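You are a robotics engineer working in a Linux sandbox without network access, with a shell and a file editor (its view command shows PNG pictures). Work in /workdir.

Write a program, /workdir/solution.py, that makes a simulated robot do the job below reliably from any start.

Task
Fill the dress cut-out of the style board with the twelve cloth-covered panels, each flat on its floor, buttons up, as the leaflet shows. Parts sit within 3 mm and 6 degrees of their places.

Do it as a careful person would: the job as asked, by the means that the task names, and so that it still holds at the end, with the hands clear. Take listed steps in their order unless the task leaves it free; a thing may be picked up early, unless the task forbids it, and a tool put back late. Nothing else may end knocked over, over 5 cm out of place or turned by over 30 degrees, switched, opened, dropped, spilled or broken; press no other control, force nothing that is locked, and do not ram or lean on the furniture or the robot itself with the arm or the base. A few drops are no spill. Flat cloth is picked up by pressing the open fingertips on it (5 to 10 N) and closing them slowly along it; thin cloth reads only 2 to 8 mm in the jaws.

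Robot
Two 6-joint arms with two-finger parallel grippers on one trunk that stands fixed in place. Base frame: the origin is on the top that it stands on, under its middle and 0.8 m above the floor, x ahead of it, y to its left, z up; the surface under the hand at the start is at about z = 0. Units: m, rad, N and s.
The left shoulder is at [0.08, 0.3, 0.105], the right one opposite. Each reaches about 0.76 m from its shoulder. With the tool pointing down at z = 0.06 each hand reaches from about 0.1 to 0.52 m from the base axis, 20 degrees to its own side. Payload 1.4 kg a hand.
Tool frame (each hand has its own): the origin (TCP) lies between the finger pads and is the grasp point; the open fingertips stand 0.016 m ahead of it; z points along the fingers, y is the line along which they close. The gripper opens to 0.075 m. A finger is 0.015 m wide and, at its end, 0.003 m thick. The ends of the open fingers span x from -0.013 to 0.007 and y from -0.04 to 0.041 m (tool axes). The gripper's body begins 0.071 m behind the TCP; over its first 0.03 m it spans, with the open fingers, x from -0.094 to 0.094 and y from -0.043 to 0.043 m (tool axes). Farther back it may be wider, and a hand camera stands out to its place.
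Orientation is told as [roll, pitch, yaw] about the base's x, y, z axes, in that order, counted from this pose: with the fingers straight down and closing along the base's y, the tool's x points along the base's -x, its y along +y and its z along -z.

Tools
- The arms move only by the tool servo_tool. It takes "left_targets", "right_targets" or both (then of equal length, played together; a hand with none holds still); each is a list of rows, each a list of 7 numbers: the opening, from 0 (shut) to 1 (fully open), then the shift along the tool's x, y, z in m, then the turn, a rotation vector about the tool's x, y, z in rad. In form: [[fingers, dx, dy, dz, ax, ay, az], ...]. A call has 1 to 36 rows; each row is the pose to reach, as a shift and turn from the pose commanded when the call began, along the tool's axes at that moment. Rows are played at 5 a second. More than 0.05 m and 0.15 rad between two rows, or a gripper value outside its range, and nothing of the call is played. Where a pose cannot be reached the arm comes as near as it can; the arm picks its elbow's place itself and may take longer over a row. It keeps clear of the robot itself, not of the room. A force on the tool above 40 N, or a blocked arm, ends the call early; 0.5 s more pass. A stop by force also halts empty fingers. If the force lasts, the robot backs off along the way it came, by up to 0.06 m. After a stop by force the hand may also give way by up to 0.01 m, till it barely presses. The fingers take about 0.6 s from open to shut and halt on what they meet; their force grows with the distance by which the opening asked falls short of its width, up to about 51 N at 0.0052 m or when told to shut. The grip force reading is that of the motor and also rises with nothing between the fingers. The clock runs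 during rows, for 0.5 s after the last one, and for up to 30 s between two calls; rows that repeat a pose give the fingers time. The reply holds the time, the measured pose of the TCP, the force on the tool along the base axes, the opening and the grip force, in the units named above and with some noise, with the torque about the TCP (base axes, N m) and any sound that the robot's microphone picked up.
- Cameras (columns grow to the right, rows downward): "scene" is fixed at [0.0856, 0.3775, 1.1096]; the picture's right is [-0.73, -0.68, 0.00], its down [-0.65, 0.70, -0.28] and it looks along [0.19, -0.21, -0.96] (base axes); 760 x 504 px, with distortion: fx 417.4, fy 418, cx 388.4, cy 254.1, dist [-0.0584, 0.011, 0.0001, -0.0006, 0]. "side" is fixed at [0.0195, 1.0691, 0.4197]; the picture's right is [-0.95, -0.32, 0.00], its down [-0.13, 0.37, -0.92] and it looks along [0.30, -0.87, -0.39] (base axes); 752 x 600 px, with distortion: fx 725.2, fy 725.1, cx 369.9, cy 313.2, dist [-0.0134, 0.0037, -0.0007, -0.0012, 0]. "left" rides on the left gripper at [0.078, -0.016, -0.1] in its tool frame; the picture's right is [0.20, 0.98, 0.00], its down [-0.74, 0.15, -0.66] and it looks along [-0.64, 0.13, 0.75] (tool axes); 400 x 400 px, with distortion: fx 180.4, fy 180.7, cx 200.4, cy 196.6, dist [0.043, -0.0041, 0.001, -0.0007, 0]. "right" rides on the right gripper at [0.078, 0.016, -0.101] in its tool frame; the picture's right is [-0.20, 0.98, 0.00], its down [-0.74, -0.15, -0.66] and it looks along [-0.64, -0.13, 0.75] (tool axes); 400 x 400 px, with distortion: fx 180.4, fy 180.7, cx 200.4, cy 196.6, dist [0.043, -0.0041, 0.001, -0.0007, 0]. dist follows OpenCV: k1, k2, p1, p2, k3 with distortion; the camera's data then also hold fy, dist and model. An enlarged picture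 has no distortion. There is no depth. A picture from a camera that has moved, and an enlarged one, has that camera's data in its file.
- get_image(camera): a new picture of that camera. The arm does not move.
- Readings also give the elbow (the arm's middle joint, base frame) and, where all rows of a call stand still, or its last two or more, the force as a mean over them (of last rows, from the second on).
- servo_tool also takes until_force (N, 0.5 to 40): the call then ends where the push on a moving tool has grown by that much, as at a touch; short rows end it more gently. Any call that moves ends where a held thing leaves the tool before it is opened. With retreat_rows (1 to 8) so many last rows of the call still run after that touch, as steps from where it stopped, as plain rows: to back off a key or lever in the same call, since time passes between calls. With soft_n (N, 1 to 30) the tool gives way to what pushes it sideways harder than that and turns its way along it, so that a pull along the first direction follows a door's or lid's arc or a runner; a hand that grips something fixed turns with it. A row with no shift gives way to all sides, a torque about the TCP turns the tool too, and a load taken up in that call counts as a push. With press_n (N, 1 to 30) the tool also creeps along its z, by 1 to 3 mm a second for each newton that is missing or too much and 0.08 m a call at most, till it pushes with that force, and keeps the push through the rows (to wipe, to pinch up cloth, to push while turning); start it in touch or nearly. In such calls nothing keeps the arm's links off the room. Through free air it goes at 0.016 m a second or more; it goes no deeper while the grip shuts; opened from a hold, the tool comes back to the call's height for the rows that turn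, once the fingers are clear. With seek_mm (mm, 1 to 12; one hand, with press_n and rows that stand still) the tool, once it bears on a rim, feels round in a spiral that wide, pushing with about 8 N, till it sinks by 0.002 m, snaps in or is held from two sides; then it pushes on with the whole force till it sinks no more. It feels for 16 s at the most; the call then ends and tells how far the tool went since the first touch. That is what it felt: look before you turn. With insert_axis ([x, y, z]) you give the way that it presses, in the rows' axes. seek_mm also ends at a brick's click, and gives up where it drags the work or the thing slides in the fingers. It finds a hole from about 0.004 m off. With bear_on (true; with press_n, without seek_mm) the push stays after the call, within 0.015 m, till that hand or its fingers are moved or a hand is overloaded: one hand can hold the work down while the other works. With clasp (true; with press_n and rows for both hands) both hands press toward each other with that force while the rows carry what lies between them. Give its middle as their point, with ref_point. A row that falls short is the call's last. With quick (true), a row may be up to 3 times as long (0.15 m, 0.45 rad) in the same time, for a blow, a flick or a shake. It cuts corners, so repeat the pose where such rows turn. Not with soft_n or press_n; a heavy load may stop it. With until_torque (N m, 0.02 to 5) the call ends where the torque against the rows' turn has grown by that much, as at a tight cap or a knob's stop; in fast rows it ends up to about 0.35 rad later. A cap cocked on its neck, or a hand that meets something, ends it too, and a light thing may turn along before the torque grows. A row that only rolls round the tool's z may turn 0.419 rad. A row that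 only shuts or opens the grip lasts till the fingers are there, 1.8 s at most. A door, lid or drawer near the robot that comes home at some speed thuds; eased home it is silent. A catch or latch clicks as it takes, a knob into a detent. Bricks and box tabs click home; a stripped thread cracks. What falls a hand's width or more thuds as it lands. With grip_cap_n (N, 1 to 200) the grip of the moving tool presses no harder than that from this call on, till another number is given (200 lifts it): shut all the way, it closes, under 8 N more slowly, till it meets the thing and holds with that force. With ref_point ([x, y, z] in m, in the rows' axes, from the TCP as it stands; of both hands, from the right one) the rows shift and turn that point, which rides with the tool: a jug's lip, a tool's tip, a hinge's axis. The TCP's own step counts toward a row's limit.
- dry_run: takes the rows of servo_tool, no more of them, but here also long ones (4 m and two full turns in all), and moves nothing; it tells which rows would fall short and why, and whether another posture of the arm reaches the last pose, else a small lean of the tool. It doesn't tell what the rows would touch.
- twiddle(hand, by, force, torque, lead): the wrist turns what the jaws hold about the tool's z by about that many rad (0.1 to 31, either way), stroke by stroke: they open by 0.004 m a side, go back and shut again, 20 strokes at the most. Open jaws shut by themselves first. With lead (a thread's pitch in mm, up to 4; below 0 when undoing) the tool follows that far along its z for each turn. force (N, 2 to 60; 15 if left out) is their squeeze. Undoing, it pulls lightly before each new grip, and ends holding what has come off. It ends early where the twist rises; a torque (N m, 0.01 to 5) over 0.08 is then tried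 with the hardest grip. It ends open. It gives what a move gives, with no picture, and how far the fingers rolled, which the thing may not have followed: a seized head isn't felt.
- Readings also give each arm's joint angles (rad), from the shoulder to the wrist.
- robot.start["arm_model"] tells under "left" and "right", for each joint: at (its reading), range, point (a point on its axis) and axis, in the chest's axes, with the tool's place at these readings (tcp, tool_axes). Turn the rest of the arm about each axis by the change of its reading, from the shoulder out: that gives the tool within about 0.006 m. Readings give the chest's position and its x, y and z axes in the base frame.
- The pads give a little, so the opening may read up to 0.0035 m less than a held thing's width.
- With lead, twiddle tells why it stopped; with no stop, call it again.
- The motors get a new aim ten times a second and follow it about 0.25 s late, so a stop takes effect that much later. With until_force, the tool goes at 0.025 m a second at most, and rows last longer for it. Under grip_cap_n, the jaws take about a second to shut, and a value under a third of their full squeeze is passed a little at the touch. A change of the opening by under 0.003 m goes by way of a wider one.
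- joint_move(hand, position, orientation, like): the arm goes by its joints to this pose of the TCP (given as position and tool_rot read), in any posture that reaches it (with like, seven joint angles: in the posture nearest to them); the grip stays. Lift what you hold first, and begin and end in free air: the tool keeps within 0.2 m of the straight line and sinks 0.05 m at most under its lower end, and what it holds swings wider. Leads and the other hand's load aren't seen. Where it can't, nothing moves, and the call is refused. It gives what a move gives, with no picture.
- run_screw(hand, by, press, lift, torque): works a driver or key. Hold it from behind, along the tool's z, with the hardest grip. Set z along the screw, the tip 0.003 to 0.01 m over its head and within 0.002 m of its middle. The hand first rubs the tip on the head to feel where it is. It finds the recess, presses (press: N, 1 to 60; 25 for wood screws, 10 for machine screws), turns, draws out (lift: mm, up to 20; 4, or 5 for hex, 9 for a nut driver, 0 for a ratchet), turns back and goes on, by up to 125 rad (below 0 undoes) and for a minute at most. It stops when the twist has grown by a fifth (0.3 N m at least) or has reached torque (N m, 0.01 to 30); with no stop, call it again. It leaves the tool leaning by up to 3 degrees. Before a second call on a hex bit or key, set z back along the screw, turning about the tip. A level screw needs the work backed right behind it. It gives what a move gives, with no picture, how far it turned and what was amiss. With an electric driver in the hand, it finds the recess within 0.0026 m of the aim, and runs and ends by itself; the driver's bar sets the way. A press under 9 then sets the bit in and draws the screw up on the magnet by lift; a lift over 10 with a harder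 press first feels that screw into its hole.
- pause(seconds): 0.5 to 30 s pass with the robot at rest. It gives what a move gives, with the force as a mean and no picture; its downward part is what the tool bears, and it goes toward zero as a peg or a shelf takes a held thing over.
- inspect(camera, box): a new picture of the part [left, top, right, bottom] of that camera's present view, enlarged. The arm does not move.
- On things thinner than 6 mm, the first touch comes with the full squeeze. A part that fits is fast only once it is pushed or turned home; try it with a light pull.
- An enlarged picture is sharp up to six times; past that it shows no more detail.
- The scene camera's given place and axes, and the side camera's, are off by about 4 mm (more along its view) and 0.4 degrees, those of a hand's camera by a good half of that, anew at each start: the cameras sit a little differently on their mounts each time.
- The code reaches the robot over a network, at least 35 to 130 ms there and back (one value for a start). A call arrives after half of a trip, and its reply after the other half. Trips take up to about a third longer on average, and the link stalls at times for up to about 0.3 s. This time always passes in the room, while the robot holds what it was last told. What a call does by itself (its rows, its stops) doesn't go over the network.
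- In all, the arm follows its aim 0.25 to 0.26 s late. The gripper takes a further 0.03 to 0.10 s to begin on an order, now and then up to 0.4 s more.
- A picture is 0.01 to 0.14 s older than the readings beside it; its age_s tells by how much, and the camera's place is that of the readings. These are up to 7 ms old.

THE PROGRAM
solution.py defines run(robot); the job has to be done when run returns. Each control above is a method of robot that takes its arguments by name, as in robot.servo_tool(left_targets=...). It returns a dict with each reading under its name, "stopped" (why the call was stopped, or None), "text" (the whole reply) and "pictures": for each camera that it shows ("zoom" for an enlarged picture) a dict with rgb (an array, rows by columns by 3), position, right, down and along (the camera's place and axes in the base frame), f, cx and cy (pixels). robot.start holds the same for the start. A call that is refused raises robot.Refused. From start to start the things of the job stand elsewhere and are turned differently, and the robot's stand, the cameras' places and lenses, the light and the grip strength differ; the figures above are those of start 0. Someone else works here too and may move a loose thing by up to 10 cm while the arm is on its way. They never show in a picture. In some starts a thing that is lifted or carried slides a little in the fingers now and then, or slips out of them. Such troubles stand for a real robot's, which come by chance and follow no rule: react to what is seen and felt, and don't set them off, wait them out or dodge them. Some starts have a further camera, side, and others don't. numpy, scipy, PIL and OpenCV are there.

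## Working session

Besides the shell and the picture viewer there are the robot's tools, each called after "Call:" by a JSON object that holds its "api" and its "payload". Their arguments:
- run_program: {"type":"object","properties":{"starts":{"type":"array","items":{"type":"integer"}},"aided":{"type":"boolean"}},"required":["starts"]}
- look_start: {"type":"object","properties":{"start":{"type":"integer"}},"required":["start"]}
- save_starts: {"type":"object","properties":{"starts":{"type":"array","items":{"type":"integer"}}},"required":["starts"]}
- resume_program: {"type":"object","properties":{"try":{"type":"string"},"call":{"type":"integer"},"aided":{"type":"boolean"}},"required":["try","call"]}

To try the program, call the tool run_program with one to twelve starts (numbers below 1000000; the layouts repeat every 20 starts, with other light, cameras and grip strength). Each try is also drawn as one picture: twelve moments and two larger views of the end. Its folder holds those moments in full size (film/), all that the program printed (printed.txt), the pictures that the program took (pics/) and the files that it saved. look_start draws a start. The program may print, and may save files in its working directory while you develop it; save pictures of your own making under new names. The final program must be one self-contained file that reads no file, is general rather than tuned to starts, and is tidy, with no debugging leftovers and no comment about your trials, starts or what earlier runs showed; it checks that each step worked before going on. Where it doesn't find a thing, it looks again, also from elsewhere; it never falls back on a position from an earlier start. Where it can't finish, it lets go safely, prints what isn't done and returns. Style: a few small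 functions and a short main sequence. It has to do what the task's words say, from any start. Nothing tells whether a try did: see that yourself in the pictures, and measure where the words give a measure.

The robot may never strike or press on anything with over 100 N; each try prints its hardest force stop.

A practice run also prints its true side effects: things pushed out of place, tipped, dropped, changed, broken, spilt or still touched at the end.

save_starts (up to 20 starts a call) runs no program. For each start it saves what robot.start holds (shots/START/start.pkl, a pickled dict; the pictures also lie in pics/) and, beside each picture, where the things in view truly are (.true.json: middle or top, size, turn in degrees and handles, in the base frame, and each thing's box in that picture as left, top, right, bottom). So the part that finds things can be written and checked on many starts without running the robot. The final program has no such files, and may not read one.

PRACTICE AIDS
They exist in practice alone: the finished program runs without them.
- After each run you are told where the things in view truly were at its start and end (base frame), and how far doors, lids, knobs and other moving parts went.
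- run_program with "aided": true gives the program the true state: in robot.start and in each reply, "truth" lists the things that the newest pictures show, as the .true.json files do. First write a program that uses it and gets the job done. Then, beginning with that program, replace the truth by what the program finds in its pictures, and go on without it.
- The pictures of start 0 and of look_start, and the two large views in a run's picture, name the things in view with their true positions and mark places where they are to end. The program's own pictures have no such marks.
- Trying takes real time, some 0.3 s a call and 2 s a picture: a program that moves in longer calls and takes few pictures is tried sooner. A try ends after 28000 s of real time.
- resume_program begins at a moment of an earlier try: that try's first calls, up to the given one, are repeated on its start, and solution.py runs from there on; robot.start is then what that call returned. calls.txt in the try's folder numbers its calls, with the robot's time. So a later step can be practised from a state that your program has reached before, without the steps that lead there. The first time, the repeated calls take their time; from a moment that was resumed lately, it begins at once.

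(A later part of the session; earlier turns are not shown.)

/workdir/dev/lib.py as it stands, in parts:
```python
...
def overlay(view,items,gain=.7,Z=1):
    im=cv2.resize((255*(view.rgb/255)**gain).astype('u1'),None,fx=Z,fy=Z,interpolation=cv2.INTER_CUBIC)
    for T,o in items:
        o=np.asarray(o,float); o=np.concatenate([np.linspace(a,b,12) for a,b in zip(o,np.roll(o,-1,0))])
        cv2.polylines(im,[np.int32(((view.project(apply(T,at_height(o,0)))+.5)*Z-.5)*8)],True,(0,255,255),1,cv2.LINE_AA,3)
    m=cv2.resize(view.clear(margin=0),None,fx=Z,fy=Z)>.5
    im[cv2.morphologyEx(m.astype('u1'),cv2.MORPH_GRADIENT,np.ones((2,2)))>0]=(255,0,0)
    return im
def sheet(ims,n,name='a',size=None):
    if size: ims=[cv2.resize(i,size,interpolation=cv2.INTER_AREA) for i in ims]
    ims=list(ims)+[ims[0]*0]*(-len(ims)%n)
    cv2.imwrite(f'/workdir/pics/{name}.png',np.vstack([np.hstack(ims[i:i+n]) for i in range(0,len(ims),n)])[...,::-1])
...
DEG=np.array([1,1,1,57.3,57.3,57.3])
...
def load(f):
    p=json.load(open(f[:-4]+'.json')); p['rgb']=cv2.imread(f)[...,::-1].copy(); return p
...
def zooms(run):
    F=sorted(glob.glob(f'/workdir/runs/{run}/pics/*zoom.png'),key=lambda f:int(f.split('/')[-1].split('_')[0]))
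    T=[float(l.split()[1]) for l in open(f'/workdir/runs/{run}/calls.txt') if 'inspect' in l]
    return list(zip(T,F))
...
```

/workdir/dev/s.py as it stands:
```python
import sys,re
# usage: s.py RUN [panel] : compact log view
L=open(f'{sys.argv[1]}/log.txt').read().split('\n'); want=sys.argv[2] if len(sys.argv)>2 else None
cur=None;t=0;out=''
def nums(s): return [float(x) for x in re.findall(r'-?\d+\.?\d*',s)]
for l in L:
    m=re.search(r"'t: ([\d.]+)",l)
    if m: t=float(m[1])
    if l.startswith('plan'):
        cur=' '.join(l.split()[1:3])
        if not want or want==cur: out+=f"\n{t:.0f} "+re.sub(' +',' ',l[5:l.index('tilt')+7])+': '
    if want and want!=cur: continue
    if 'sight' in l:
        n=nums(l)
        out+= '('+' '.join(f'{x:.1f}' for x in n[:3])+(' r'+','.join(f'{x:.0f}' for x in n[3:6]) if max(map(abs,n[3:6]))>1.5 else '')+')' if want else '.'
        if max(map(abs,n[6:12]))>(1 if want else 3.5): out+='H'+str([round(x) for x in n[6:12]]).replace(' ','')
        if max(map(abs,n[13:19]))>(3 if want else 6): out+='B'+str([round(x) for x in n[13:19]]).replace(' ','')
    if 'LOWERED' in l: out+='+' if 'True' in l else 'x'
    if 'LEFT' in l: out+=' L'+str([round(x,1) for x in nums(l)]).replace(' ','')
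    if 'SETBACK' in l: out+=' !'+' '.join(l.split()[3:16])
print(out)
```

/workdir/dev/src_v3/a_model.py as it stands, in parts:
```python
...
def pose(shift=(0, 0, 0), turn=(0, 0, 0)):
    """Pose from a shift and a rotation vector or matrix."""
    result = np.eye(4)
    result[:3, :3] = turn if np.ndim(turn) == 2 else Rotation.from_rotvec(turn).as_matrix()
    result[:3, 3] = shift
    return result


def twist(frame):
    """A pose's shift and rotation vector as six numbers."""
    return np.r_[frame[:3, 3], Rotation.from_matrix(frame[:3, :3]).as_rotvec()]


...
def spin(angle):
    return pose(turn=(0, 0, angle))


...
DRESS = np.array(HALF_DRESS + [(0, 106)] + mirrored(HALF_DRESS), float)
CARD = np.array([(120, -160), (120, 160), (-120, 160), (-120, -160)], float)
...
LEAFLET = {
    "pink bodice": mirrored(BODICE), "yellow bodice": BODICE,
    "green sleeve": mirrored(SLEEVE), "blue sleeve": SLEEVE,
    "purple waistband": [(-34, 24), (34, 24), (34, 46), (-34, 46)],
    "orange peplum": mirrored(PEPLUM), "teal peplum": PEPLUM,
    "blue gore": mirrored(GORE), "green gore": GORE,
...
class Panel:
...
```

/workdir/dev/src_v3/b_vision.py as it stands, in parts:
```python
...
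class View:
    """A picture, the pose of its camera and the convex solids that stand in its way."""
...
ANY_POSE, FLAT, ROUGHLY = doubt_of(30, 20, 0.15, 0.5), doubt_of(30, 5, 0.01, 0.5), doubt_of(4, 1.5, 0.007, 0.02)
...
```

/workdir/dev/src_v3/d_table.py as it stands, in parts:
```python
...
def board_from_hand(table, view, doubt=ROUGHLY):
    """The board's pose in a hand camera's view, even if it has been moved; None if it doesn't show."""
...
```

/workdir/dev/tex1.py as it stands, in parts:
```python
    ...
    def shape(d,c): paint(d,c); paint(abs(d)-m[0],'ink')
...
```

View /workdir/runs/017_start159/film.png

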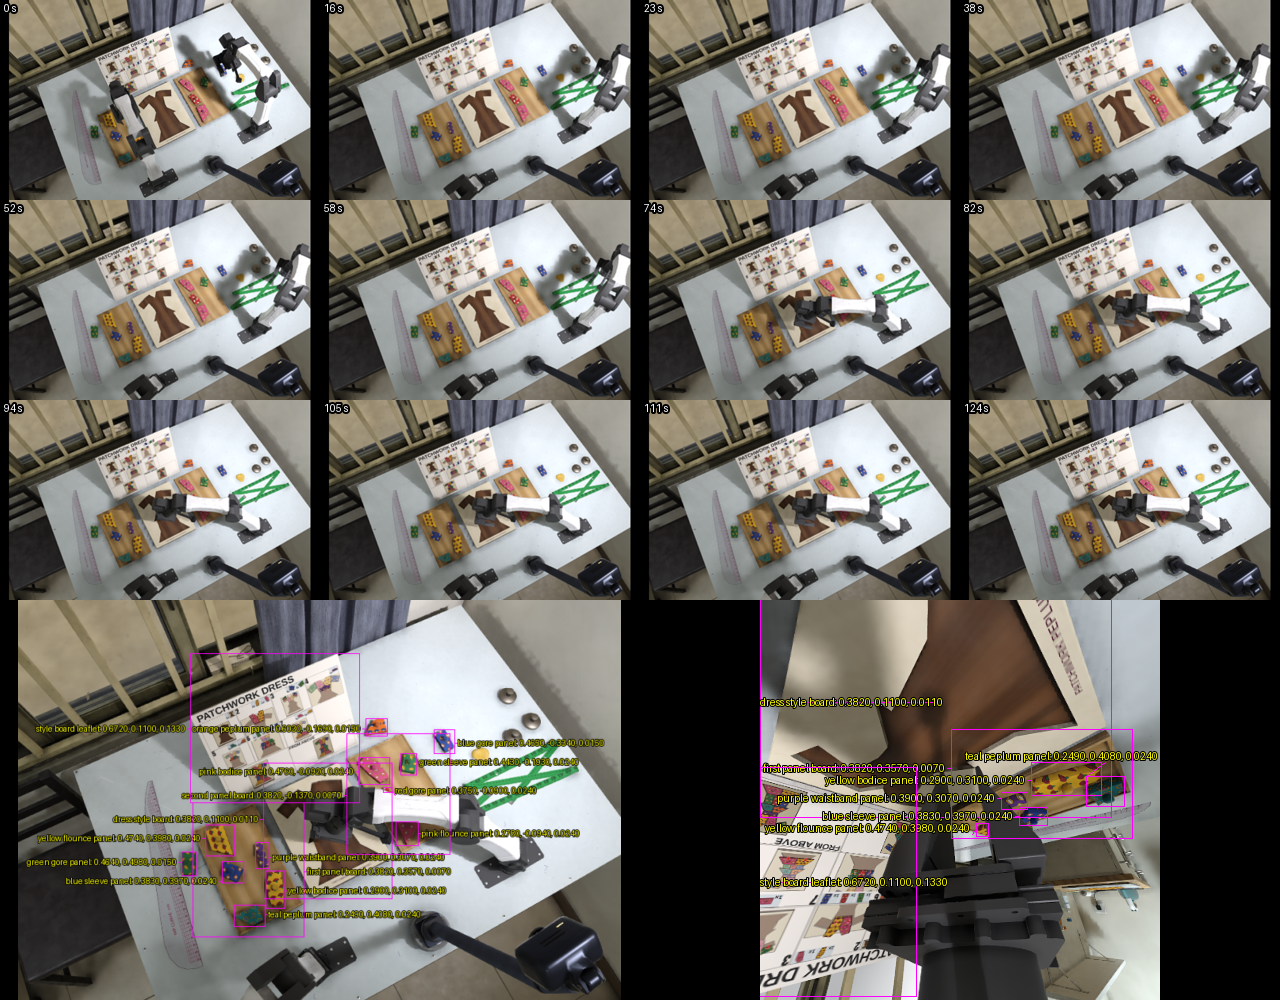

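```bash
cd /workdir; for d in runs/016_* runs/017_*; do echo -n "$(basename $d) "; awk '/^plan/{exit} /^loose/{l=1} l&&/ rim /{printf "%s ",$2} /^error/{e=$0} /^mount/{printf "\n    %s | %s\n     ",e,substr($0,1,28)}' $d/log.txt; echo; done | grep -v '^ *$'
cat > dev/t21.py <<'EOF'
from lib import *
run=sys.argv[1]
Z=[(t,f) for t,f in zooms(run) if t<125]
ims=[]
for t,f in Z:
    p=load(f)
    if p['position'][2]<.5 and p['f']/p['rgb'].shape[0]<.6:
        print(t,f,p['f'],p['rgb'].shape)
        ims.append(cv2.resize(p['rgb'],(500,500)))
sheet(ims,min(3,len(ims)))
EOF
python3 dev/t21.py 017_start159
```

```text
016_start120 0.14 0.78 0.79 0.74 
    error [ 0.06  0.15  0.21  0.7   2.57 -1.7   1.99  2.25 -1.9 ] | mount [-4.58 -0.7   3.34] [0
     0.1 0.87 0.94 0.95 
    error [  0.01   0.01  -0.39  -3.84   0.96  -4.02 -11.37  -4.08  -1.26] | mount [-3.44 -1.16  4.18] [0
016_start123 0.21 0.53 0.34 0.81 0.8 
    error [-0.01  0.3   0.55  2.88 -0.95 -0.59 11.98 -4.95 -5.88] | mount [-0.36 -2.82  1.45] [0
     0.08 0.79 0.83 0.8 
    error [ 0.13 -0.15  0.5   3.82  0.98 -1.8  10.3   5.28 -0.95] | mount [2.19 0.48 0.86] [0.97
016_start129 0.39 0.75 0.73 0.72 
    error [ 0.05  0.15  0.25  0.14 -1.37 -0.19 12.25 -7.66 -3.25] | mount [1.99 0.61 2.77] [0.89
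     0.8 0.88 0.9 
    error [ 0.12 -0.03 -0.02  0.79 -2.69 -1.78 11.54 -9.66  1.77] | mount [-1.05  1.3   0.4 ] [0
016_start138 0.36 0.9 0.9 0.98 
    error [-0.19  0.17  0.39  0.98 -1.62  2.32  3.36 -3.73 -2.64] | mount [-1.84 -1.6   2.37] [0
     0.83 0.97 0.86 
    error [  0.12  -0.49  -0.1   -3.47  -0.21  -1.55 -20.11   3.2   -0.67] | mount [1.88 2.97 0.41] [0.93
017_start141 0.72 0.68 0.71 
    error [ 0.25 -0.22  0.18 -0.17  0.28 -1.36  0.26 -6.14 -1.04] | mount [ 4.6   2.05 -2.44] [0
     0.87 0.95 0.91 
    error [-0.03 -0.49 -0.06  0.04  1.01 -1.47  0.87  1.01  1.34] | mount [ 3.5  -2.02 -2.54] [0
017_start142 0.1 0.89 0.91 0.91 
    error [  0.2   -0.33  -0.58  -4.43   0.88  -1.59 -28.19  -1.89  -3.56] | mount [2.47 1.82 0.07] [0.96
     0.28 0.8 0.93 0.83 
    error [-0.06  0.05  0.21  1.71  1.64  3.81  4.49 -2.04 -0.68] | mount [ 1.12 -0.43  1.8 ] [0
017_start144 0.12 0.86 0.88 0.9 
    error [ -0.03  -0.13   0.09  -0.56  -0.33   2.93 -12.93  -9.13  -3.1 ] | mount [ 0.46 -1.01  0.32] [0
     0.18 0.88 0.98 0.87 
    error [ -0.11  -0.36  -0.04  -0.33   0.11   1.95 -11.28  -6.57   0.73] | mount [ 0.96 -0.37 -1.57] [0
017_start147 0.23 0.62 0.63 0.55 
    error [-0.07 -0.15 -0.04 -1.21 -0.13 -0.72 -8.77  3.72 -1.72] | mount [ 3.92 -0.91  0.48] [0
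     0.78 0.9 0.94 
    error [ 0.08 -0.71  0.05  1.38  2.34 -0.55  1.87 12.64  2.13] | mount [ 4.38 -0.82 -5.14] [0
017_start149 0.16 0.62 0.68 0.62 
    error [ 0.    0.06  0.12 -0.08 -1.19 -0.3  -3.97  8.24 -2.14] | mount [-0.71  0.62  1.57] [0
     0.08 0.85 0.95 0.94 
    error [ 0.05 -0.05  0.03  0.91 -2.49 -2.07 -1.33  6.98  1.03] | mount [-1.53  1.23  0.72] [0
017_start150 0.2 0.2 0 0.07 0.09 0.52 0.7 0.63 
    error [ 0.01  0.22  0.43  1.37 -0.28 -0.65  4.2  -5.41 -5.46] | mount [ 0.22 -0.1   4.26] [0
     0.87 0.92 0.97 
    error [ 0.02 -0.1  -0.07 -0.33  1.7  -1.21 -2.52  0.75  0.47] | mount [-0.95 -1.11  0.41] [0
017_start151 0.07 0.51 0.46 0.71 
    error [ 0.28  0.32  0.4   1.78  0.37 -0.63 15.07 -5.8  -4.63] | mount [ 0.53 -0.41  2.95] [0
     0.65 0.88 0.76 
    error [-0.03 -0.17 -0.14 -0.37 -0.63 -0.23 -0.16 -2.23  0.77] | mount [-0.48 -0.46  0.59] [0
017_start154 0.13 0.82 0.74 0.7 
    error [ 0.24  0.24  0.28 -0.67 -0.01 -5.96 -2.72  6.   -6.62] | mount [-0.22 -0.9   5.16] [0
     0.85 0.94 0.95 
    error [-0.01  0.21 -0.13 -0.9  -1.69 -0.65 -3.94 -1.74 -0.31] | mount [-3.91 -0.03  4.99] [0
017_start155 0.14 0.33 0.07 0.81 0.76 0.81 
    error [  0.32  -0.24  -0.25  -3.15   1.34  -2.37 -20.72   6.3   -2.94] | mount [ 2.45  1.81 -1.55] [0
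     0.47 0.93 0.96 
    error [ 0.05 -0.25  0.16  0.23 -0.31 -1.96 -2.52  1.82 -1.46] | mount [ 0.49 -0.31  1.5 ] [0
017_start156 0.28 0.69 0.65 0.68 
    error [  0.     0.05   0.24  -0.33  -1.88  -0.79   3.06 -13.51  -5.38] | mount [-0.24  0.19  4.24] [0
     0.75 0.87 0.82 
    error [ 0.06 -0.32 -0.07 -0.78 -0.5  -1.29 -4.5  -8.37  0.03] | mount [0.4  0.08 1.43] [0.97
017_start157 0.76 0.74 0.8 
    error [ 0.12 -0.    0.08 -0.01  1.19 -3.34 -1.17 -4.81 -2.4 ] | mount [-1.11 -0.94  2.  ] [0
     0.25 0.77 0.93 0.87 
    error [ 0.    0.06  0.49  4.09  1.11  1.09 14.4  -4.47 -1.15] | mount [ 1.74 -1.47  1.87] [0
017_start159 0.08 0.69 0.46 
70.9 /workdir/runs/017_start159/pics/033_zoom.png 188.2 (400, 400, 3)
82.0 /workdir/runs/017_start159/pics/044_zoom.png 188.2 (400, 400, 3)
```

View /workdir/pics/a.png

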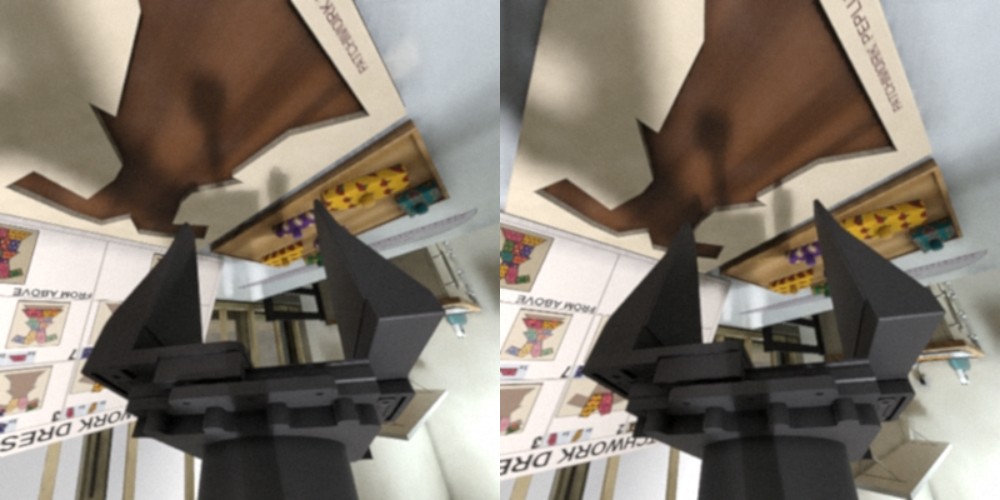

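```bash
cd /workdir; cat dev/t19.py; head -50 runs/017_start159/calls.txt | tail -22 | cut -c1-200; cat runs/017_start159/pics/033_zoom.json; ls runs/017_start159 runs/017_start159/pics | head -30
```

```text
from lib import *
import lib,re
from t18 import arm_for,view_of
LOG=[]; IMS=[]; lib.log=lambda *a:LOG.append(a)
class T(Table):
    def __init__(s): s.panels=[Panel(n) for n in LEAFLET]
def nums(s): return np.array([float(x) for x in re.findall(r'-?\d+\.?\d*',s)])
def events(run,until):
    Z=zooms(run); t=0; used=None
    for l in open(f'runs/{run}/log.txt'):
        m=re.search(r"'t: ([\d.]+)",l)
        if m: t=float(m[1])
        if t>until: return
        if l.startswith('plan'): name,hand=' '.join(l.split()[1:3]),l.split()[3]; seat='seat' in l
        if ('sight' in l or 'LEFT' in l) and used!=t:
            used=t; yield t,name,hand,seat,'LEFT' in l,nums(l)[:6],next(f for tz,f in Z if tz>=t)
if __name__=='__main__':
  for run,until in (('014_start109',1e4),('014_start100',480),('014_start118',520),('014_start103',600))[int(sys.argv[1]):int(sys.argv[2])]:
    tb=T(); arms={h:arm_for(run,h) for h in ('left','right')}; PN={p.name:p for p in tb.panels}
    b=[nums(l[l.index('['):]) for l in open(f'runs/{run}/log.txt') if l.startswith('board scene')][6]; tb.board=pose((*b[:2],21))@spin(b[5]/57.3); last=None
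    for t,name,hand,seat,left,old,f in events(run,until):
        a=arms[hand]; P=PN[name]; P.laid=None; v,tool=view_of(a,load(f),25 if left else 13.5); LOG.clear()
        g=tb.board@P.seat@pose(old[:3],old[3:]/57.3)
        F=find_panel(v,P,[levelled(g,g[2,3])],16,NEARLY,FLAT)
        if F is None: print('lost',t); continue
        v.blockers+=P.solids(F,1 if left else np.clip((inv(tb.board)@F)[2,3]-9,1,12))
        B=board_from_hand(tb,v)
        if B is None: print('NONE',t,LOG); continue
        d=twist(inv(tb.board@P.seat)@B@P.seat)*DEG; tb.board=levelled(B,21)
        lever=np.array([twist(inv(P.seat)@pose(s[:3],s[3:])@P.seat) for s in 1e-4*np.eye(6)]).T/1e-4
        sd=np.sqrt(np.diag(lever@tb.fit.doubt@lever.T))
        if len(sys.argv)>3 and name==sys.argv[3] and seat: IMS.append(show_rim(v,B,tb.laid(B),apply(B@P.seat,(0,-25,0)),90)); sheet(IMS[-6:],3)
        if name!=last: print('\n',name,hand[0],end=': '); last=name
        M=[l for l in LOG if 'mark' in l[0]]; rim=[l for l in LOG if 'rim' in l[0]][-1]
        print(f"({d[0]:.0f} {d[1]:.0f} {d[2]:.1f} t{norm(d[3:5]):.1f} s{sd[:2].max():.1f} r{rim[1]:.1f} {sum(m[2]>=.8 and m[5]<40 for m in M)}/{sum(m[2]>=.8 for m in M)})".replace('0.','.').replace('-0','0'),end='') if left or sd[:2].max()>.5 or rim[1]<.6 or abs(d[2])>2.5 else print('.',end='')
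        if left and seat:
            v.blockers=v.blockers[:-2]; fit=fit_panel(v,P,B@P.seat,doubt_of(3,2,.01,.05)); print('L',(twist(inv(B@P.seat)@fit.frame)*DEG).round(1),end=''); P.laid=levelled(inv(B)@fit.frame,8)
29 78.5 s servo_tool
30 78.6 s inspect
31 81.8 s servo_tool
32 81.9 s inspect
33 82.0 s inspect
34 83.1 s servo_tool
35 84.7 s servo_tool
36 86.6 s servo_tool
37 88.2 s servo_tool
38 89.6 s servo_tool
39 89.7 s inspect
40 90.8 s servo_tool
41 92.4 s servo_tool
42 93.6 s servo_tool
43 95.2 s servo_tool
44 96.4 s servo_tool
45 96.5 s inspect
46 97.5 s servo_tool
47 99.2 s servo_tool
48 100.6 s servo_tool
49 102.2 s servo_tool
50 103.6 s servo_tool
{"position": [0.2485, 0.0245, 0.1828], "right": [-0.7043, 0.7061, 0.0735], "down": [0.3946, 0.3032, 0.8674], "along": [0.5901, 0.64, -0.4921], "f": 188.2, "cx": 199.9, "cy": 197.3, "age_s": 0.022}runs/017_start159:
calls.txt
film
film.png
log.txt
pics
printed.txt
solution.py

runs/017_start159/pics:
000_left.json
000_left.png
000_right.json
000_right.png
000_scene.json
000_scene.png
000_side.json
000_side.png
001_zoom.json
001_zoom.png
007_zoom.json
007_zoom.png
008_zoom.json
008_zoom.png
009_zoom.json
009_zoom.png
010_zoom.json
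010_zoom.png
012_zoom.json
012_zoom.png
```

```bash
cd /workdir; cat dev/t18.py | head -30; cat > dev/t21.py <<'EOF'
from lib import *
import lib
class T(Table):
    def __init__(s): s.panels=[Panel(n) for n in LEAFLET]
tb=T(); tb.board=pose((382.64,103.52,21))@spin(-89.94/57.3)
ims=[]
for n in ('033','044'):
    p=load(f'runs/017_start159/pics/{n}_zoom.png'); v=View(p)
    B=board_from_hand(tb,v,ANY_POSE)
    print(twist(inv(tb.board)@B)*DEG)
    ims.append(overlay(v,[(B,DRESS),(B,CARD)],Z=2)[:450])
sheet(ims,2)
EOF
python3 dev/t21.py
```

```text
from lib import *
import re
def arm_for(run,h):
    st=pickle.load(open('shots/0/start.pkl','rb')); 
    class R: start=st
    a=Arm(R,h); E=[np.array([float(x) for x in re.findall(r'-?\d+\.?\d*',l)]) for l in open(f'runs/{run}/log.txt') if l.startswith('error')]
    a.error=E[2 if h=='right' else -1]/([57.3]*6+[1]*3); return a
def view_of(a,p,w):
    q=backward(pose(-a.base)@camera_frame(p)@inv(a.mount)); a.joints=lambda:q; tool=a.frame()
    return View(p,tool@a.mount,[apply(tool,s) for s in hand_solids(w)]),tool
if __name__=='__main__':
  log=lambda *a:0
  ims=[]; P=PAN['purple waistband']
  for run,t0 in (('014_start118',363),('014_start100',341),('014_start118',412)):
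    a=arm_for(run,'left')
    for t,f in [z for z in zooms(run) if z[0]>t0+1][:2]:
        v,tool=view_of(a,load(f),36)
        g=levelled(tool,24); F=find_panel(v,P,[g],36,ALL_ROUND); print(twist(inv(levelled(F,0))@F)*DEG)
        F,s=fit_panel(v,P,levelled(F,F[2,3]),(5,5,5,.001,.001,.1)); print(F[2,3],s)
        pts,model,inner=P.face(.25)
        im=v.flatten(v.rgb,F,pts[0,0]-4,np.add(inner.shape,32),.25); ims.append(np.clip(im*1.6,0,255).astype('u1'))
        m=np.pad(model,((16,16),(16,16),(0,0))).astype('u1'); e=cv2.Canny(m,100,200)>0; o=ims[-1].copy(); o[e]=(0,255,255); ims.append(o)
  sheet([cv2.resize(i,None,fx=1.3,fy=1.3) for i in ims],4)
     rim 0.06518282988871224 [ 1.77 -2.6   8.32 -3.65 -1.82  2.06]
     rim 0.6495176848874598 [-14.85  23.15 -10.53  -2.71  -6.04   2.18]
[ 15.15  11.15 -10.53  -2.71  -6.04   2.18]
     rim 0.08540372670807453 [ 0.65 -0.68  0.29  0.76  1.13 -0.06]
     rim 0.6449612403100775 [-12.54  13.71  -6.71  -3.12  -5.89   2.11]
[11.46 13.71 -6.71 -3.12 -5.89  2.11]
```

View /workdir/pics/a.png

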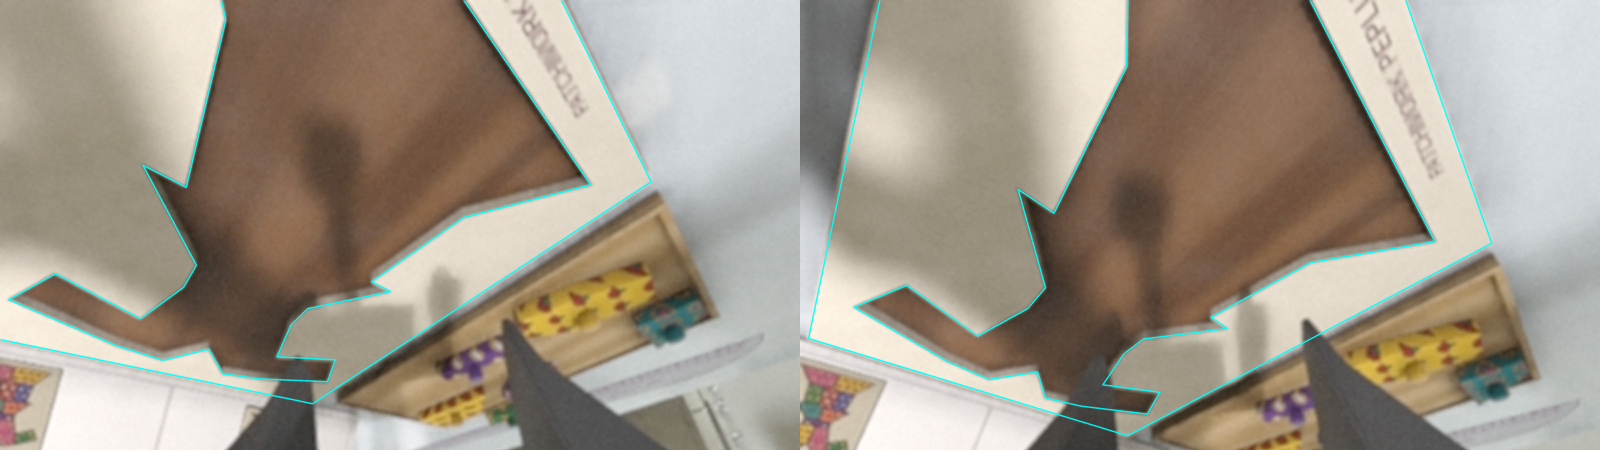

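```bash
cd /workdir; for d in runs/016_* runs/017_*; do echo -n "$(basename $d) "; grep -B1 '^calib' $d/log.txt | python3 -c "
import sys,re,numpy as np
for l in sys.stdin:
    n=[float(x) for x in re.findall(r'-?\d+\.?\d*',l)]
    if 'rim' in l: s=n[0]
    if 'calib' in l: print(f'{s:.2f}:{np.linalg.norm(n[:3]):.0f}mm/{np.linalg.norm(n[3:]):.1f}',end='  ')
print()"; done; grep -B7 -A1 SETBACK runs/017_start150/log.txt | cut -c1-330 | head -70
```

```text
016_start120 0.78:14mm/3.5  0.79:2mm/0.4  0.74:3mm/0.3  0.87:22mm/5.9  0.94:3mm/0.4  0.95:2mm/0.1  
016_start123 0.53:29mm/2.8  0.81:7mm/2.5  0.80:4mm/1.5  0.79:20mm/4.8  0.83:2mm/0.3  0.80:6mm/0.5  
016_start129 0.75:11mm/1.6  0.73:4mm/0.4  0.72:4mm/0.5  0.80:13mm/3.6  0.88:0mm/0.4  0.90:3mm/0.5  
016_start138 0.90:15mm/3.4  0.90:2mm/0.3  0.98:1mm/0.4  0.83:13mm/4.6  0.97:4mm/0.3  0.86:4mm/0.3  
017_start141 0.72:6mm/1.6  0.68:9mm/0.4  0.71:9mm/0.4  0.87:5mm/1.9  0.95:3mm/0.2  0.91:7mm/0.3  
017_start142 0.89:26mm/5.7  0.91:5mm/0.6  0.91:5mm/0.4  0.80:8mm/4.6  0.93:1mm/0.5  0.83:3mm/0.4  
017_start144 0.86:18mm/3.1  0.88:4mm/0.3  0.90:3mm/0.4  0.88:12mm/2.2  0.98:0mm/0.2  0.87:4mm/0.2  
017_start147 0.62:11mm/1.5  0.63:7mm/0.4  0.55:5mm/0.8  0.78:11mm/2.5  0.90:6mm/0.2  0.94:10mm/0.5  
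017_start149 0.62:15mm/1.3  0.68:3mm/0.3  0.62:2mm/0.5  0.85:21mm/3.5  0.95:2mm/0.3  0.94:1mm/0.3  
017_start150 0.52:20mm/2.0  0.70:4mm/0.2  0.63:2mm/0.4  0.87:8mm/2.1  0.92:1mm/0.4  0.97:1mm/0.4  
017_start151 0.51:22mm/3.6  0.46:7mm/2.7  0.71:1mm/0.9  0.65:5mm/1.0  0.88:2mm/0.4  0.76:3mm/0.4  
017_start154 0.82:17mm/6.2  0.74:3mm/0.5  0.70:1mm/0.2  0.85:6mm/2.0  0.94:3mm/0.3  0.95:3mm/0.5  
017_start155 0.81:28mm/4.3  0.76:7mm/0.6  0.81:4mm/0.3  0.47:6mm/2.7  0.93:2mm/2.2  0.96:5mm/1.6  
017_start156 0.69:13mm/2.1  0.65:3mm/0.3  0.68:1mm/0.3  0.75:9mm/2.0  0.87:0mm/0.2  0.82:3mm/0.3  
017_start157 0.76:8mm/3.7  0.74:3mm/0.4  0.80:2mm/0.5  0.77:15mm/4.9  0.93:3mm/0.4  0.87:5mm/0.6  
017_start159 0.69:22mm/7.1  0.46:4mm/4.3  
      call 36 [] ['t: 8.7'] [0. 6. 3.] dq [ 5.82  0.8   1.67  0.51 -5.03  7.11] q [ 1.85  0.16  1.67  1.31  0.   -0.  ]
      call 2 [] ['t: 9.9'] [ 0.6 -1.9 -3. ] dq [-4.1   0.82 -1.07 -2.72 -5.02 -7.1 ] q [1.85 0.16 1.67 1.31 0.   0.  ]
      call 27 [] ['t: 14.9', 'the right forearm leant on something, up to 31 N', 'stops so far: 1', 'stopped in row 22 (right hand): the arm was blocked (forearm on something outside); the commanded pose is now the measured one'] [-1.4 10.9 -3. ] dq [178.4   40.79 -56.78  32.99  -2.02   1.4 ] q [-0.9   0.16  1.67  1.31 -0.    0.
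SETBACK pink bodice the right arm stopped: stopped in row 22 (right hand): the arm was blocked (forearm on something outside); the commanded pose is now the measured one
      call 2 [] ['t: 16.2', 'the right forearm leant on something, up to 8 N', 'stops so far: 1'] [-0.8  0.7  0.8] dq [ 0.53  0.57 -1.06  0.49  0.    0.53] q [ 1.85  0.16  1.67  1.31 -0.01 -0.01]
--
      call 10 [] ['t: 97.8', 'stops so far: 1'] [ 5.5 10.2  3.8] dq [-2.47  3.13 -5.15 -0.48 -3.54 -3.1 ] q [1.06 0.64 1.   1.06 0.01 0.02]
     rim 0.63 [ 1.63  1.03  0.18 -0.38 -0.18 -0.13]
calib [ 1.63  1.03  0.18 -0.38 -0.18 -0.13]
error [ 0.01  0.22  0.43  1.37 -0.28 -0.65  4.2  -5.41 -5.46]
mount [ 0.22 -0.1   4.26] [0.9416249990463257, 0.9712053537368774]
      call 36 [] ['t: 106.0', 'stops so far: 1'] [ 5.8 -2.   1.7] dq [-14.89 -16.47  27.26 -12.24  -3.28 -10.62] q [-0.54  0.22  1.56  1.25  0.01  0.01]
      call 12 [] ['t: 108.1', 'the right forearm leant on something, up to 27 N', 'stops so far: 2', 'stopped in row 8 (right hand): the arm was blocked (forearm on something outside); the commanded pose is now the measured one'] [ 2.7  7.4 -0.4] dq [156.54  17.24 -26.52   7.34  -9.3    6.02] q [-0.9   0.13  1.67  1.3   0.    0.
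SETBACK pink bodice the right arm stopped: stopped in row 8 (right hand): the arm was blocked (forearm on something outside); the commanded pose is now the measured one
      call 2 [] ['t: 109.2', 'the right forearm leant on something, up to 9 N', 'stops so far: 2'] [-0.9  0.6 -0.8] dq [-0.22 -0.47  0.55 -0.08 -0.   -0.22] q [ 1.85  0.16  1.67  1.31 -0.01 -0.01]
--
      call 16 [] ['t: 251.5', 'stops so far: 2'] [1.2 4.1 1.4] dq [-2.65 -2.72  1.02  4.82 -1.24  4.22] q [ 1.07  0.75  1.06  0.8  -0.    0.01]
      call 16 ['press_n', 'insert_axis'] ['t: 255.3', 'stops so far: 2'] [-6.7 -9.9 -1. ] dq [  0.49  -3.71  33.27 -36.55   0.37   0.35] q [ 1.06  0.75  1.06  0.81 -0.    0.02]
      call 2 [] ['t: 256.4', 'stops so far: 2'] [4.  7.4 5.9] dq [ 0.25  3.08 -3.93 -3.15 -0.31 -0.69] q [ 1.06  0.75  1.09  0.77 -0.    0.02]
      call 10 [] ['t: 259.1', 'stops so far: 2'] [-0.6  0.4 -4.3] dq [-0.92 12.68 -4.77  5.1  -1.7  -2.39] q [ 1.06  0.72  0.94  0.95 -0.    0.02]
plan green sleeve left seat tilt 8 0.82 [-0.48  0.17  1.91  0.93 -0.02  0.07] [ 0.08  0.65  1.25  1.11 -0.04 -0.07]
      call 36 [] ['t: 267.1', 'stops so far: 2'] [ 5.6 -3.   2. ] dq [ -2.64   6.27  -4.53   1.45   2.41 -19.73] q [-0.47  0.26  1.52  1.22  0.    0.01]
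      call 14 [] ['t: 269.4', 'the right forearm leant on something, up to 43 N', 'hardest press of base, trunk or arm so far: 39 N', 'stops so far: 3', 'stopped in row 9 (right hand): the arm was blocked (forearm on something outside); the commanded pose is now the measured one'] [-4.5  5.7 -2.5] dq [172.26  35.32 -41.31  -3.6 
SETBACK green sleeve the right arm stopped: stopped in row 9 (right hand): the arm was blocked (forearm on something outside); the commanded pose is now the measured one
      call 2 [] ['t: 270.5', 'hardest press of base, trunk or arm so far: 39 N', 'stops so far: 3'] [ 0.2 -0.2  0.4] dq [ 4.16 -0.89 -1.75  0.54  1.98  4.16] q [ 1.83  0.16  1.67  1.32 -0.03  0.01]
      call 5 [] ['t: 272.2', 'hardest press of base, trunk or arm so far: 39 N', 'stops so far: 3'] [ 0.5  0.2 -0.1] dq [ 0.  0. -0.  0.  0. -0.] q [ 1.84  0.16  1.67  1.32 -0.03  0.02]
      call 2 [] ['t: 273.2', 'hardest press of base, trunk or arm so far: 39 N', 'stops so far: 3'] [-3.2  4.4 -2.3] dq [  7.96   2.45  -2.42 -11.98   2.38   0.94] q [-0.73  0.17  1.63  1.3  -0.01  0.03]
      call 5 [] ['t: 274.9', 'hardest press of base, trunk or arm so far: 39 N', 'stops so far: 3'] [-3.8  3.9 -1.6] dq [ 0.  0.  0. -0.  0.  0.] q [-0.72  0.17  1.63  1.29 -0.    0.03]
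plan green sleeve left seat tilt 8 0.82 [-0.48  0.17  1.91  0.93 -0.02  0.07] [ 0.08  0.65  1.25  1.11 -0.04 -0.07]
      call 8 [] ['t: 276.4', 'the right forearm leant on something, up to 32 N', 'hardest press of base, trunk or arm so far: 39 N', 'stops so far: 4', 'stopped in row 4 (right hand): the arm was blocked (forearm on something outside); the commanded pose is now the measured one'] [ 3.2  6.3 -1.2] dq [165.63  25.05 -30.89  -6.68 
SETBACK green sleeve the right arm stopped: stopped in row 4 (right hand): the arm was blocked (forearm on something outside); the commanded pose is now the measured one
      call 2 [] ['t: 277.5', 'the right forearm leant on something, up to 9 N', 'hardest press of base, trunk or arm so far: 39 N', 'stops so far: 4'] [ 0.  -1.4 -0.3] dq [ 0.91  0.26 -0.3   0.08  0.01 -1.09] q [ 1.84  0.16  1.67  1.32 -0.03  0.02]
--
      call 11 [] ['t: 455.9', 'hardest press of base, trunk or arm so far: 39 N', 'stops so far: 4'] [0.4 1.  2.2] dq [-0.82 -4.35  4.77 -3.81 -3.57 -1.56] q [ 1.04  0.57  1.43  0.43 -0.09 -0.11]
      call 16 ['press_n', 'insert_axis'] ['t: 459.8', 'hardest press of base, trunk or arm so far: 39 N', 'stops so far: 4'] [-4.6 -5.4  2.2] dq [ -2.18   5.91  24.76 -39.25  -4.45   5.95] q [ 1.04  0.57  1.43  0.42 -0.1  -0.12]
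      call 2 [] ['t: 461.0', 'hardest press of base, trunk or arm so far: 39 N', 'stops so far: 4'] [-4.1 -7.4 -0.6] dq [ 1.58  3.48 -3.38 -0.62  4.69 -0.26] q [ 1.04  0.57  1.46  0.38 -0.1  -0.11]
      call 10 [] ['t: 463.7', 'hardest press of base, trunk or arm so far: 39 N', 'stops so far: 4'] [ 1.7  2.3 -2.2] dq [-1.85  3.11 -7.34 11.02  1.78 -7.21] q [ 1.04  0.5   1.38  0.54 -0.1  -0.11]
plan orange peplum left seat tilt 8 0.46 [-0.49  0.17  1.91  0.93  0.    0.24] [-0.04  0.26  1.83  0.93 -0.06 -0.18]
      call 36 [] ['t: 471.8', 'hardest press of base, trunk or arm so far: 39 N', 'stops so far: 4'] [ 6.3 -2.8  1.1] dq [ -3.75 -12.    14.09  -4.54  -4.35  -0.81] q [-0.48  0.21  1.59  1.16 -0.02 -0.02]
      call 14 [] ['t: 474.2', 'the right forearm leant on something, up to 33 N', 'hardest press of base, trunk or arm so far: 39 N', 'stops so far: 5', 'stopped in row 9 (right hand): the arm was blocked (forearm on something outside); the commanded pose is now the measured one'] [ 0.6  5.6 -0.2] dq [164.1   19.14 -30.87 -16.19
SETBACK orange peplum the right arm stopped: stopped in row 9 (right hand): the arm was blocked (forearm on something outside); the commanded pose is now the measured one
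      call 2 [] ['t: 475.3', 'the right forearm leant on something, up to 7 N', 'hardest press of base, trunk or arm so far: 39 N', 'stops so far: 5'] [-0.3  0.6 -0.3] dq [ 1.6   1.69 -2.36  0.62 -0.02  1.6 ] q [ 1.84  0.15  1.69  1.32 -0.03  0.01]
```

View /workdir/runs/017_start150/film.png

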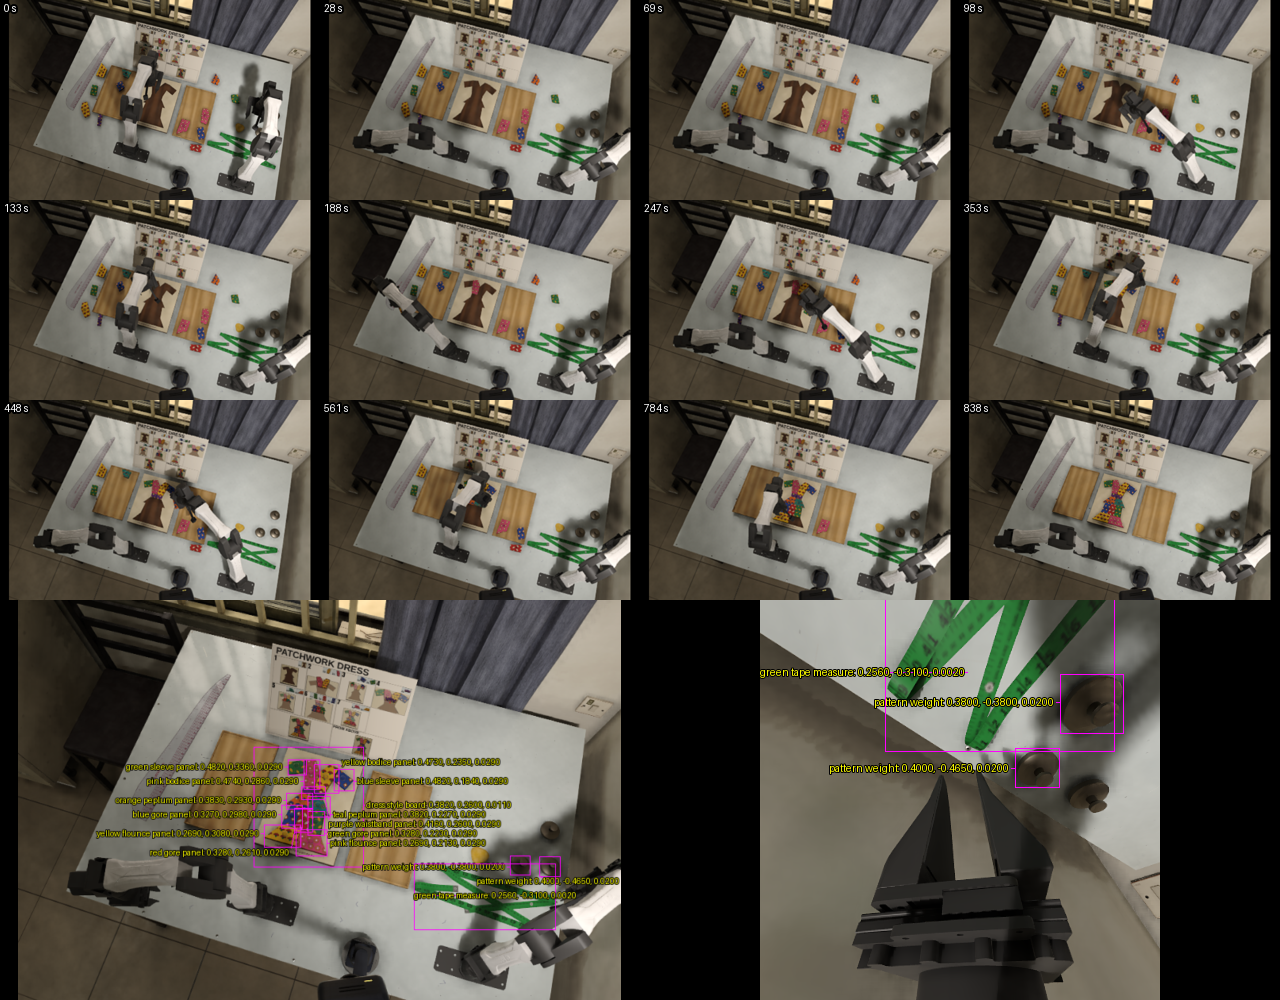

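```bash
cd /workdir; for s in 154 141 147 142; do echo == $s; python3 dev/s.py runs/017_start$s | grep -E '!|x|H' ; done; for s in 149 157 151 150 155 156 144; do echo == $s; python3 dev/s.py runs/017_start$s | grep -E '\.x|H|\.{7}' ; done; for s in 154 141 147 142; do echo == $s; grep -B14 SETBACK runs/017_start$s/log.txt | grep -v ' call ' | cut -c1-200; done
```

```text
== 154
355 orange peplum left seat tilt 8 : .H[0,0,0,0,0,-4]....+ L[0.6,0.2,-0.5,-0.2,-0.0,-0.4]
447 blue gore left seat tilt 8 :  !it doesn't show between the fingers
464 blue gore left seat tilt 8 :  !it isn't where it was
474 blue gore left seat tilt 16: .....+ L[2.4,-1.8,-0.1,-0.1,-0.1,0.4] !it hasn't stayed at its place
== 141
361 orange peplum left seat tilt 0 : ....+ L[1.7,-3.0,-0.5,-0.2,-0.0,-5.9] !it hasn't stayed at its place
== 147
226 blue sleeve left [ 95. -55.] tilt 22: .H[-1,-2,-1,0,0,6]
309 purple waistband left seat tilt 0 : .H[-1,-2,0,0,0,-9]....+ L[0.5,0.1,-0.1,0.1,0.0,-0.4]
408 orange peplum left seat tilt 8 : ....+ L[3.6,-0.9,-0.2,-0.2,0.0,-1.5] !it hasn't stayed at its place
== 142
398 purple waistband left [-95. -55.] tilt 39:  !it doesn't show between the fingers
== 149
== 157
341 blue sleeve left seat tilt 16: .........+ L[-0.1,0.5,0.1,-0.1,-0.2,-0.1]
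== 151
== 150
== 155
198 green sleeve left seat tilt 16: .H[1,0,0,0,0,-5]...+ L[0.3,-0.4,0.1,0.0,-0.0,-0.6]
== 156
== 144
== 154
     mark orange peplum 0.98 0.97 [-0.01  0.12 -0.24 -0.17 -0.06 -0.01] 0.54
     mark purple waistband 0.92 0.9 [-0.19 -0.09 -0.01 -0.01 -0.01  0.12] 0.09
     mark pink bodice 0.83 0.7 [-0.27 -0.08  0.09  0.05  0.01  0.11] 0.12
     mark yellow bodice 0.68 0.55 [ 0.01  0.1  -0.02 -0.03  0.02  0.03] 0.03
     mark green sleeve 0.87 0.84 [-0.09 -0.12 -0.   -0.01  0.    0.04] 0.03
     mark blue sleeve 0.84 0.0 [ 0.26  0.08  0.14  0.03 -0.07 -0.04] 0.19
 LEFT teal peplum [ 0.84 -0.66  0.18 -0.07 -0.05 -0.22]
plan blue gore left seat tilt 8 0.98 [-1.04  0.74  1.15  1.13  0.01 -0.16] [-0.21  0.08  2.04  0.91  0.09  0.49]
   find blue gore 0.94
 spot 1.16 0.96 0.16 0.96
 seen [ 0.34  2.62  7.57 -0.04 -0.16  0.  ] 27.07
 near [ 0.28 -0.54  0.01  0.01 -0.   -0.33] 0.01
SETBACK blue gore it doesn't show between the fingers
plan blue gore left seat tilt 8 1.27 [-1.03  0.74  1.11  1.16  0.01 -0.15] [-0.21  0.08  2.04  0.91  0.09  0.49]
   find blue gore 0.66
   find blue gore 0.76
SETBACK blue gore it isn't where it was
--
     mark green sleeve 0.69 0.6 [ 0.08 -0.64 -0.15  0.02 -0.05  0.02] 1.12
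     mark yellow bodice 0.1 0.0 [ 0.17 -0.31 -0.09  0.    0.01  0.11] 0.29
  sight [-0.39 -0.77 -0.28 -0.4  -0.01  0.21] held [ 0.  0. -0. -0.  0.  0.] 13.7 board [-0.3  0.2 -0.9  0.1  0.1  0. ] 0.9
 LOWERED blue gore True
     rim 0.92 [ 0.52  0.05 -0.16  0.06  0.03 -0.19]
     mark orange peplum 0.92 0.88 [-0.06  0.08  0.01 -0.02  0.02  0.09] 0.04
     mark teal peplum 0.8 0.58 [ 0.05 -0.04 -0.04 -0.03  0.02  0.08] 0.03
     mark purple waistband 0.82 0.0 [ 0.36 -0.25 -0.16 -0.05 -0.01  0.02] 0.31
     mark pink bodice 0.53 0.0 [-0.05  0.16  0.09  0.01 -0.01  0.05] 0.08
     mark green sleeve 0.73 0.65 [-0.01 -0.3  -0.29 -0.05 -0.05 -0.05] 0.44
     mark yellow bodice 0.3 0.1 [ 0.24 -0.04 -0.03 -0.01  0.   -0.03] 0.07
 LEFT blue gore [ 2.42 -1.83 -0.09 -0.14 -0.09  0.36]
SETBACK blue gore it hasn't stayed at its place
== 141
     mark purple waistband 0.93 0.0 [-0.02  0.08 -0.02 -0.02  0.02  0.08] 0.03
     mark green sleeve 0.92 0.9 [-0.06 -0.1   0.07  0.08 -0.04  0.02] 0.08
     mark pink bodice 0.87 0.74 [-0.02  0.02  0.02 -0.    0.    0.01] 0.01
     mark yellow bodice 0.66 0.54 [-0.34  0.04 -0.04 -0.01 -0.    0.06] 0.2
  sight [-0.22 -0.2  -0.63 -0.03 -0.11 -0.25] held [ 0.   0.  -0.  -0.  -0.1 -0. ] 13.6 board [-1.   0.6  0.   0.1  0.1  0.2] 0.95
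 LOWERED orange peplum True
     rim 0.95 [ 0.14 -0.27  0.44  0.08  0.05 -0.24]
     mark purple waistband 0.91 0.88 [ 0.13  0.08  0.04 -0.01  0.02 -0.15] 0.09
     mark green sleeve 0.91 0.87 [-0.15  0.16  0.37  0.08  0.04  0.07] 0.25
     mark pink bodice 0.85 0.73 [-0.05  0.17  0.12  0.03  0.02 -0.  ] 0.11
     mark yellow bodice 0.71 0.61 [-0.19  0.12 -0.02 -0.03  0.02  0.13] 0.12
 LEFT orange peplum [ 1.72 -3.04 -0.49 -0.18 -0.02 -5.91]
SETBACK orange peplum it hasn't stayed at its place
== 147
     mark pink bodice 0.72 0.0 [ 0.13 -0.25 -0.03  0.01  0.01  0.04] 0.14
     mark green sleeve 0.8 0.73 [ 0.19 -0.24 -0.08 -0.   -0.03 -0.03] 0.23
     mark blue sleeve 0.77 0.6 [-0.02 -0.35 -0.05  0.02  0.   -0.  ] 0.24
  sight [ 0.97 -0.6  -0.22  0.08 -0.03 -0.06] held [ 0.  0. -0. -0.  0. -0.] 13.4 board [-0.8 -0.   0.2 -0.1  0.1  0.2] 0.91
 LOWERED orange peplum True
     rim 0.91 [-0.01  0.2   0.68  0.14 -0.13  0.21]
     mark purple waistband 0.89 0.86 [ 0.03  0.09 -0.02 -0.01 -0.02  0.12] 0.05
     mark pink bodice 0.79 0.66 [ 0.09  0.02  0.03 -0.01  0.03 -0.07] 0.03
     mark yellow bodice 0.64 0.0 [ 0.16 -0.11 -0.09 -0.02 -0.05 -0.12] 0.1
     mark green sleeve 0.8 0.74 [ 0.13  0.12 -0.   -0.01  0.   -0.05] 0.04
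     mark blue sleeve 0.83 0.65 [ 0.11 -0.36 -0.02  0.01 -0.   -0.09] 0.22
 LEFT orange peplum [ 3.59 -0.91 -0.19 -0.21  0.03 -1.53]
SETBACK orange peplum it hasn't stayed at its place
== 142
     rim 0.79 [ 1.62 -0.48 -0.07 -0.    0.01 -0.13]
     mark yellow bodice 0.93 0.88 [ 0.22 -0.09  0.02  0.04 -0.06 -0.09] 0.09
     mark pink bodice 0.9 0.79 [ 0.06  0.05 -0.07 -0.   -0.06 -0.11] 0.04
 LEFT blue sleeve [-0.47  0.23  0.24 -0.04  0.01  0.9 ]
plan purple waistband left [-95. -55.] tilt 39 7.59 [ 0.16  0.91  0.94  0.58 -0.12 -0.18] [-0.3  -0.41  2.53  0.33  0.11  0.1 ]
   find purple waistband 0.9
 spot 3.43 0.92 0.14 0.91
 seen [22.9  -1.55 -8.27  0.04 -0.13  0.5 ] 11.23
 near [ 4.78 -0.68  1.04  0.01  0.15  0.  ] 0.27
SETBACK purple waistband it doesn't show between the fingers
```

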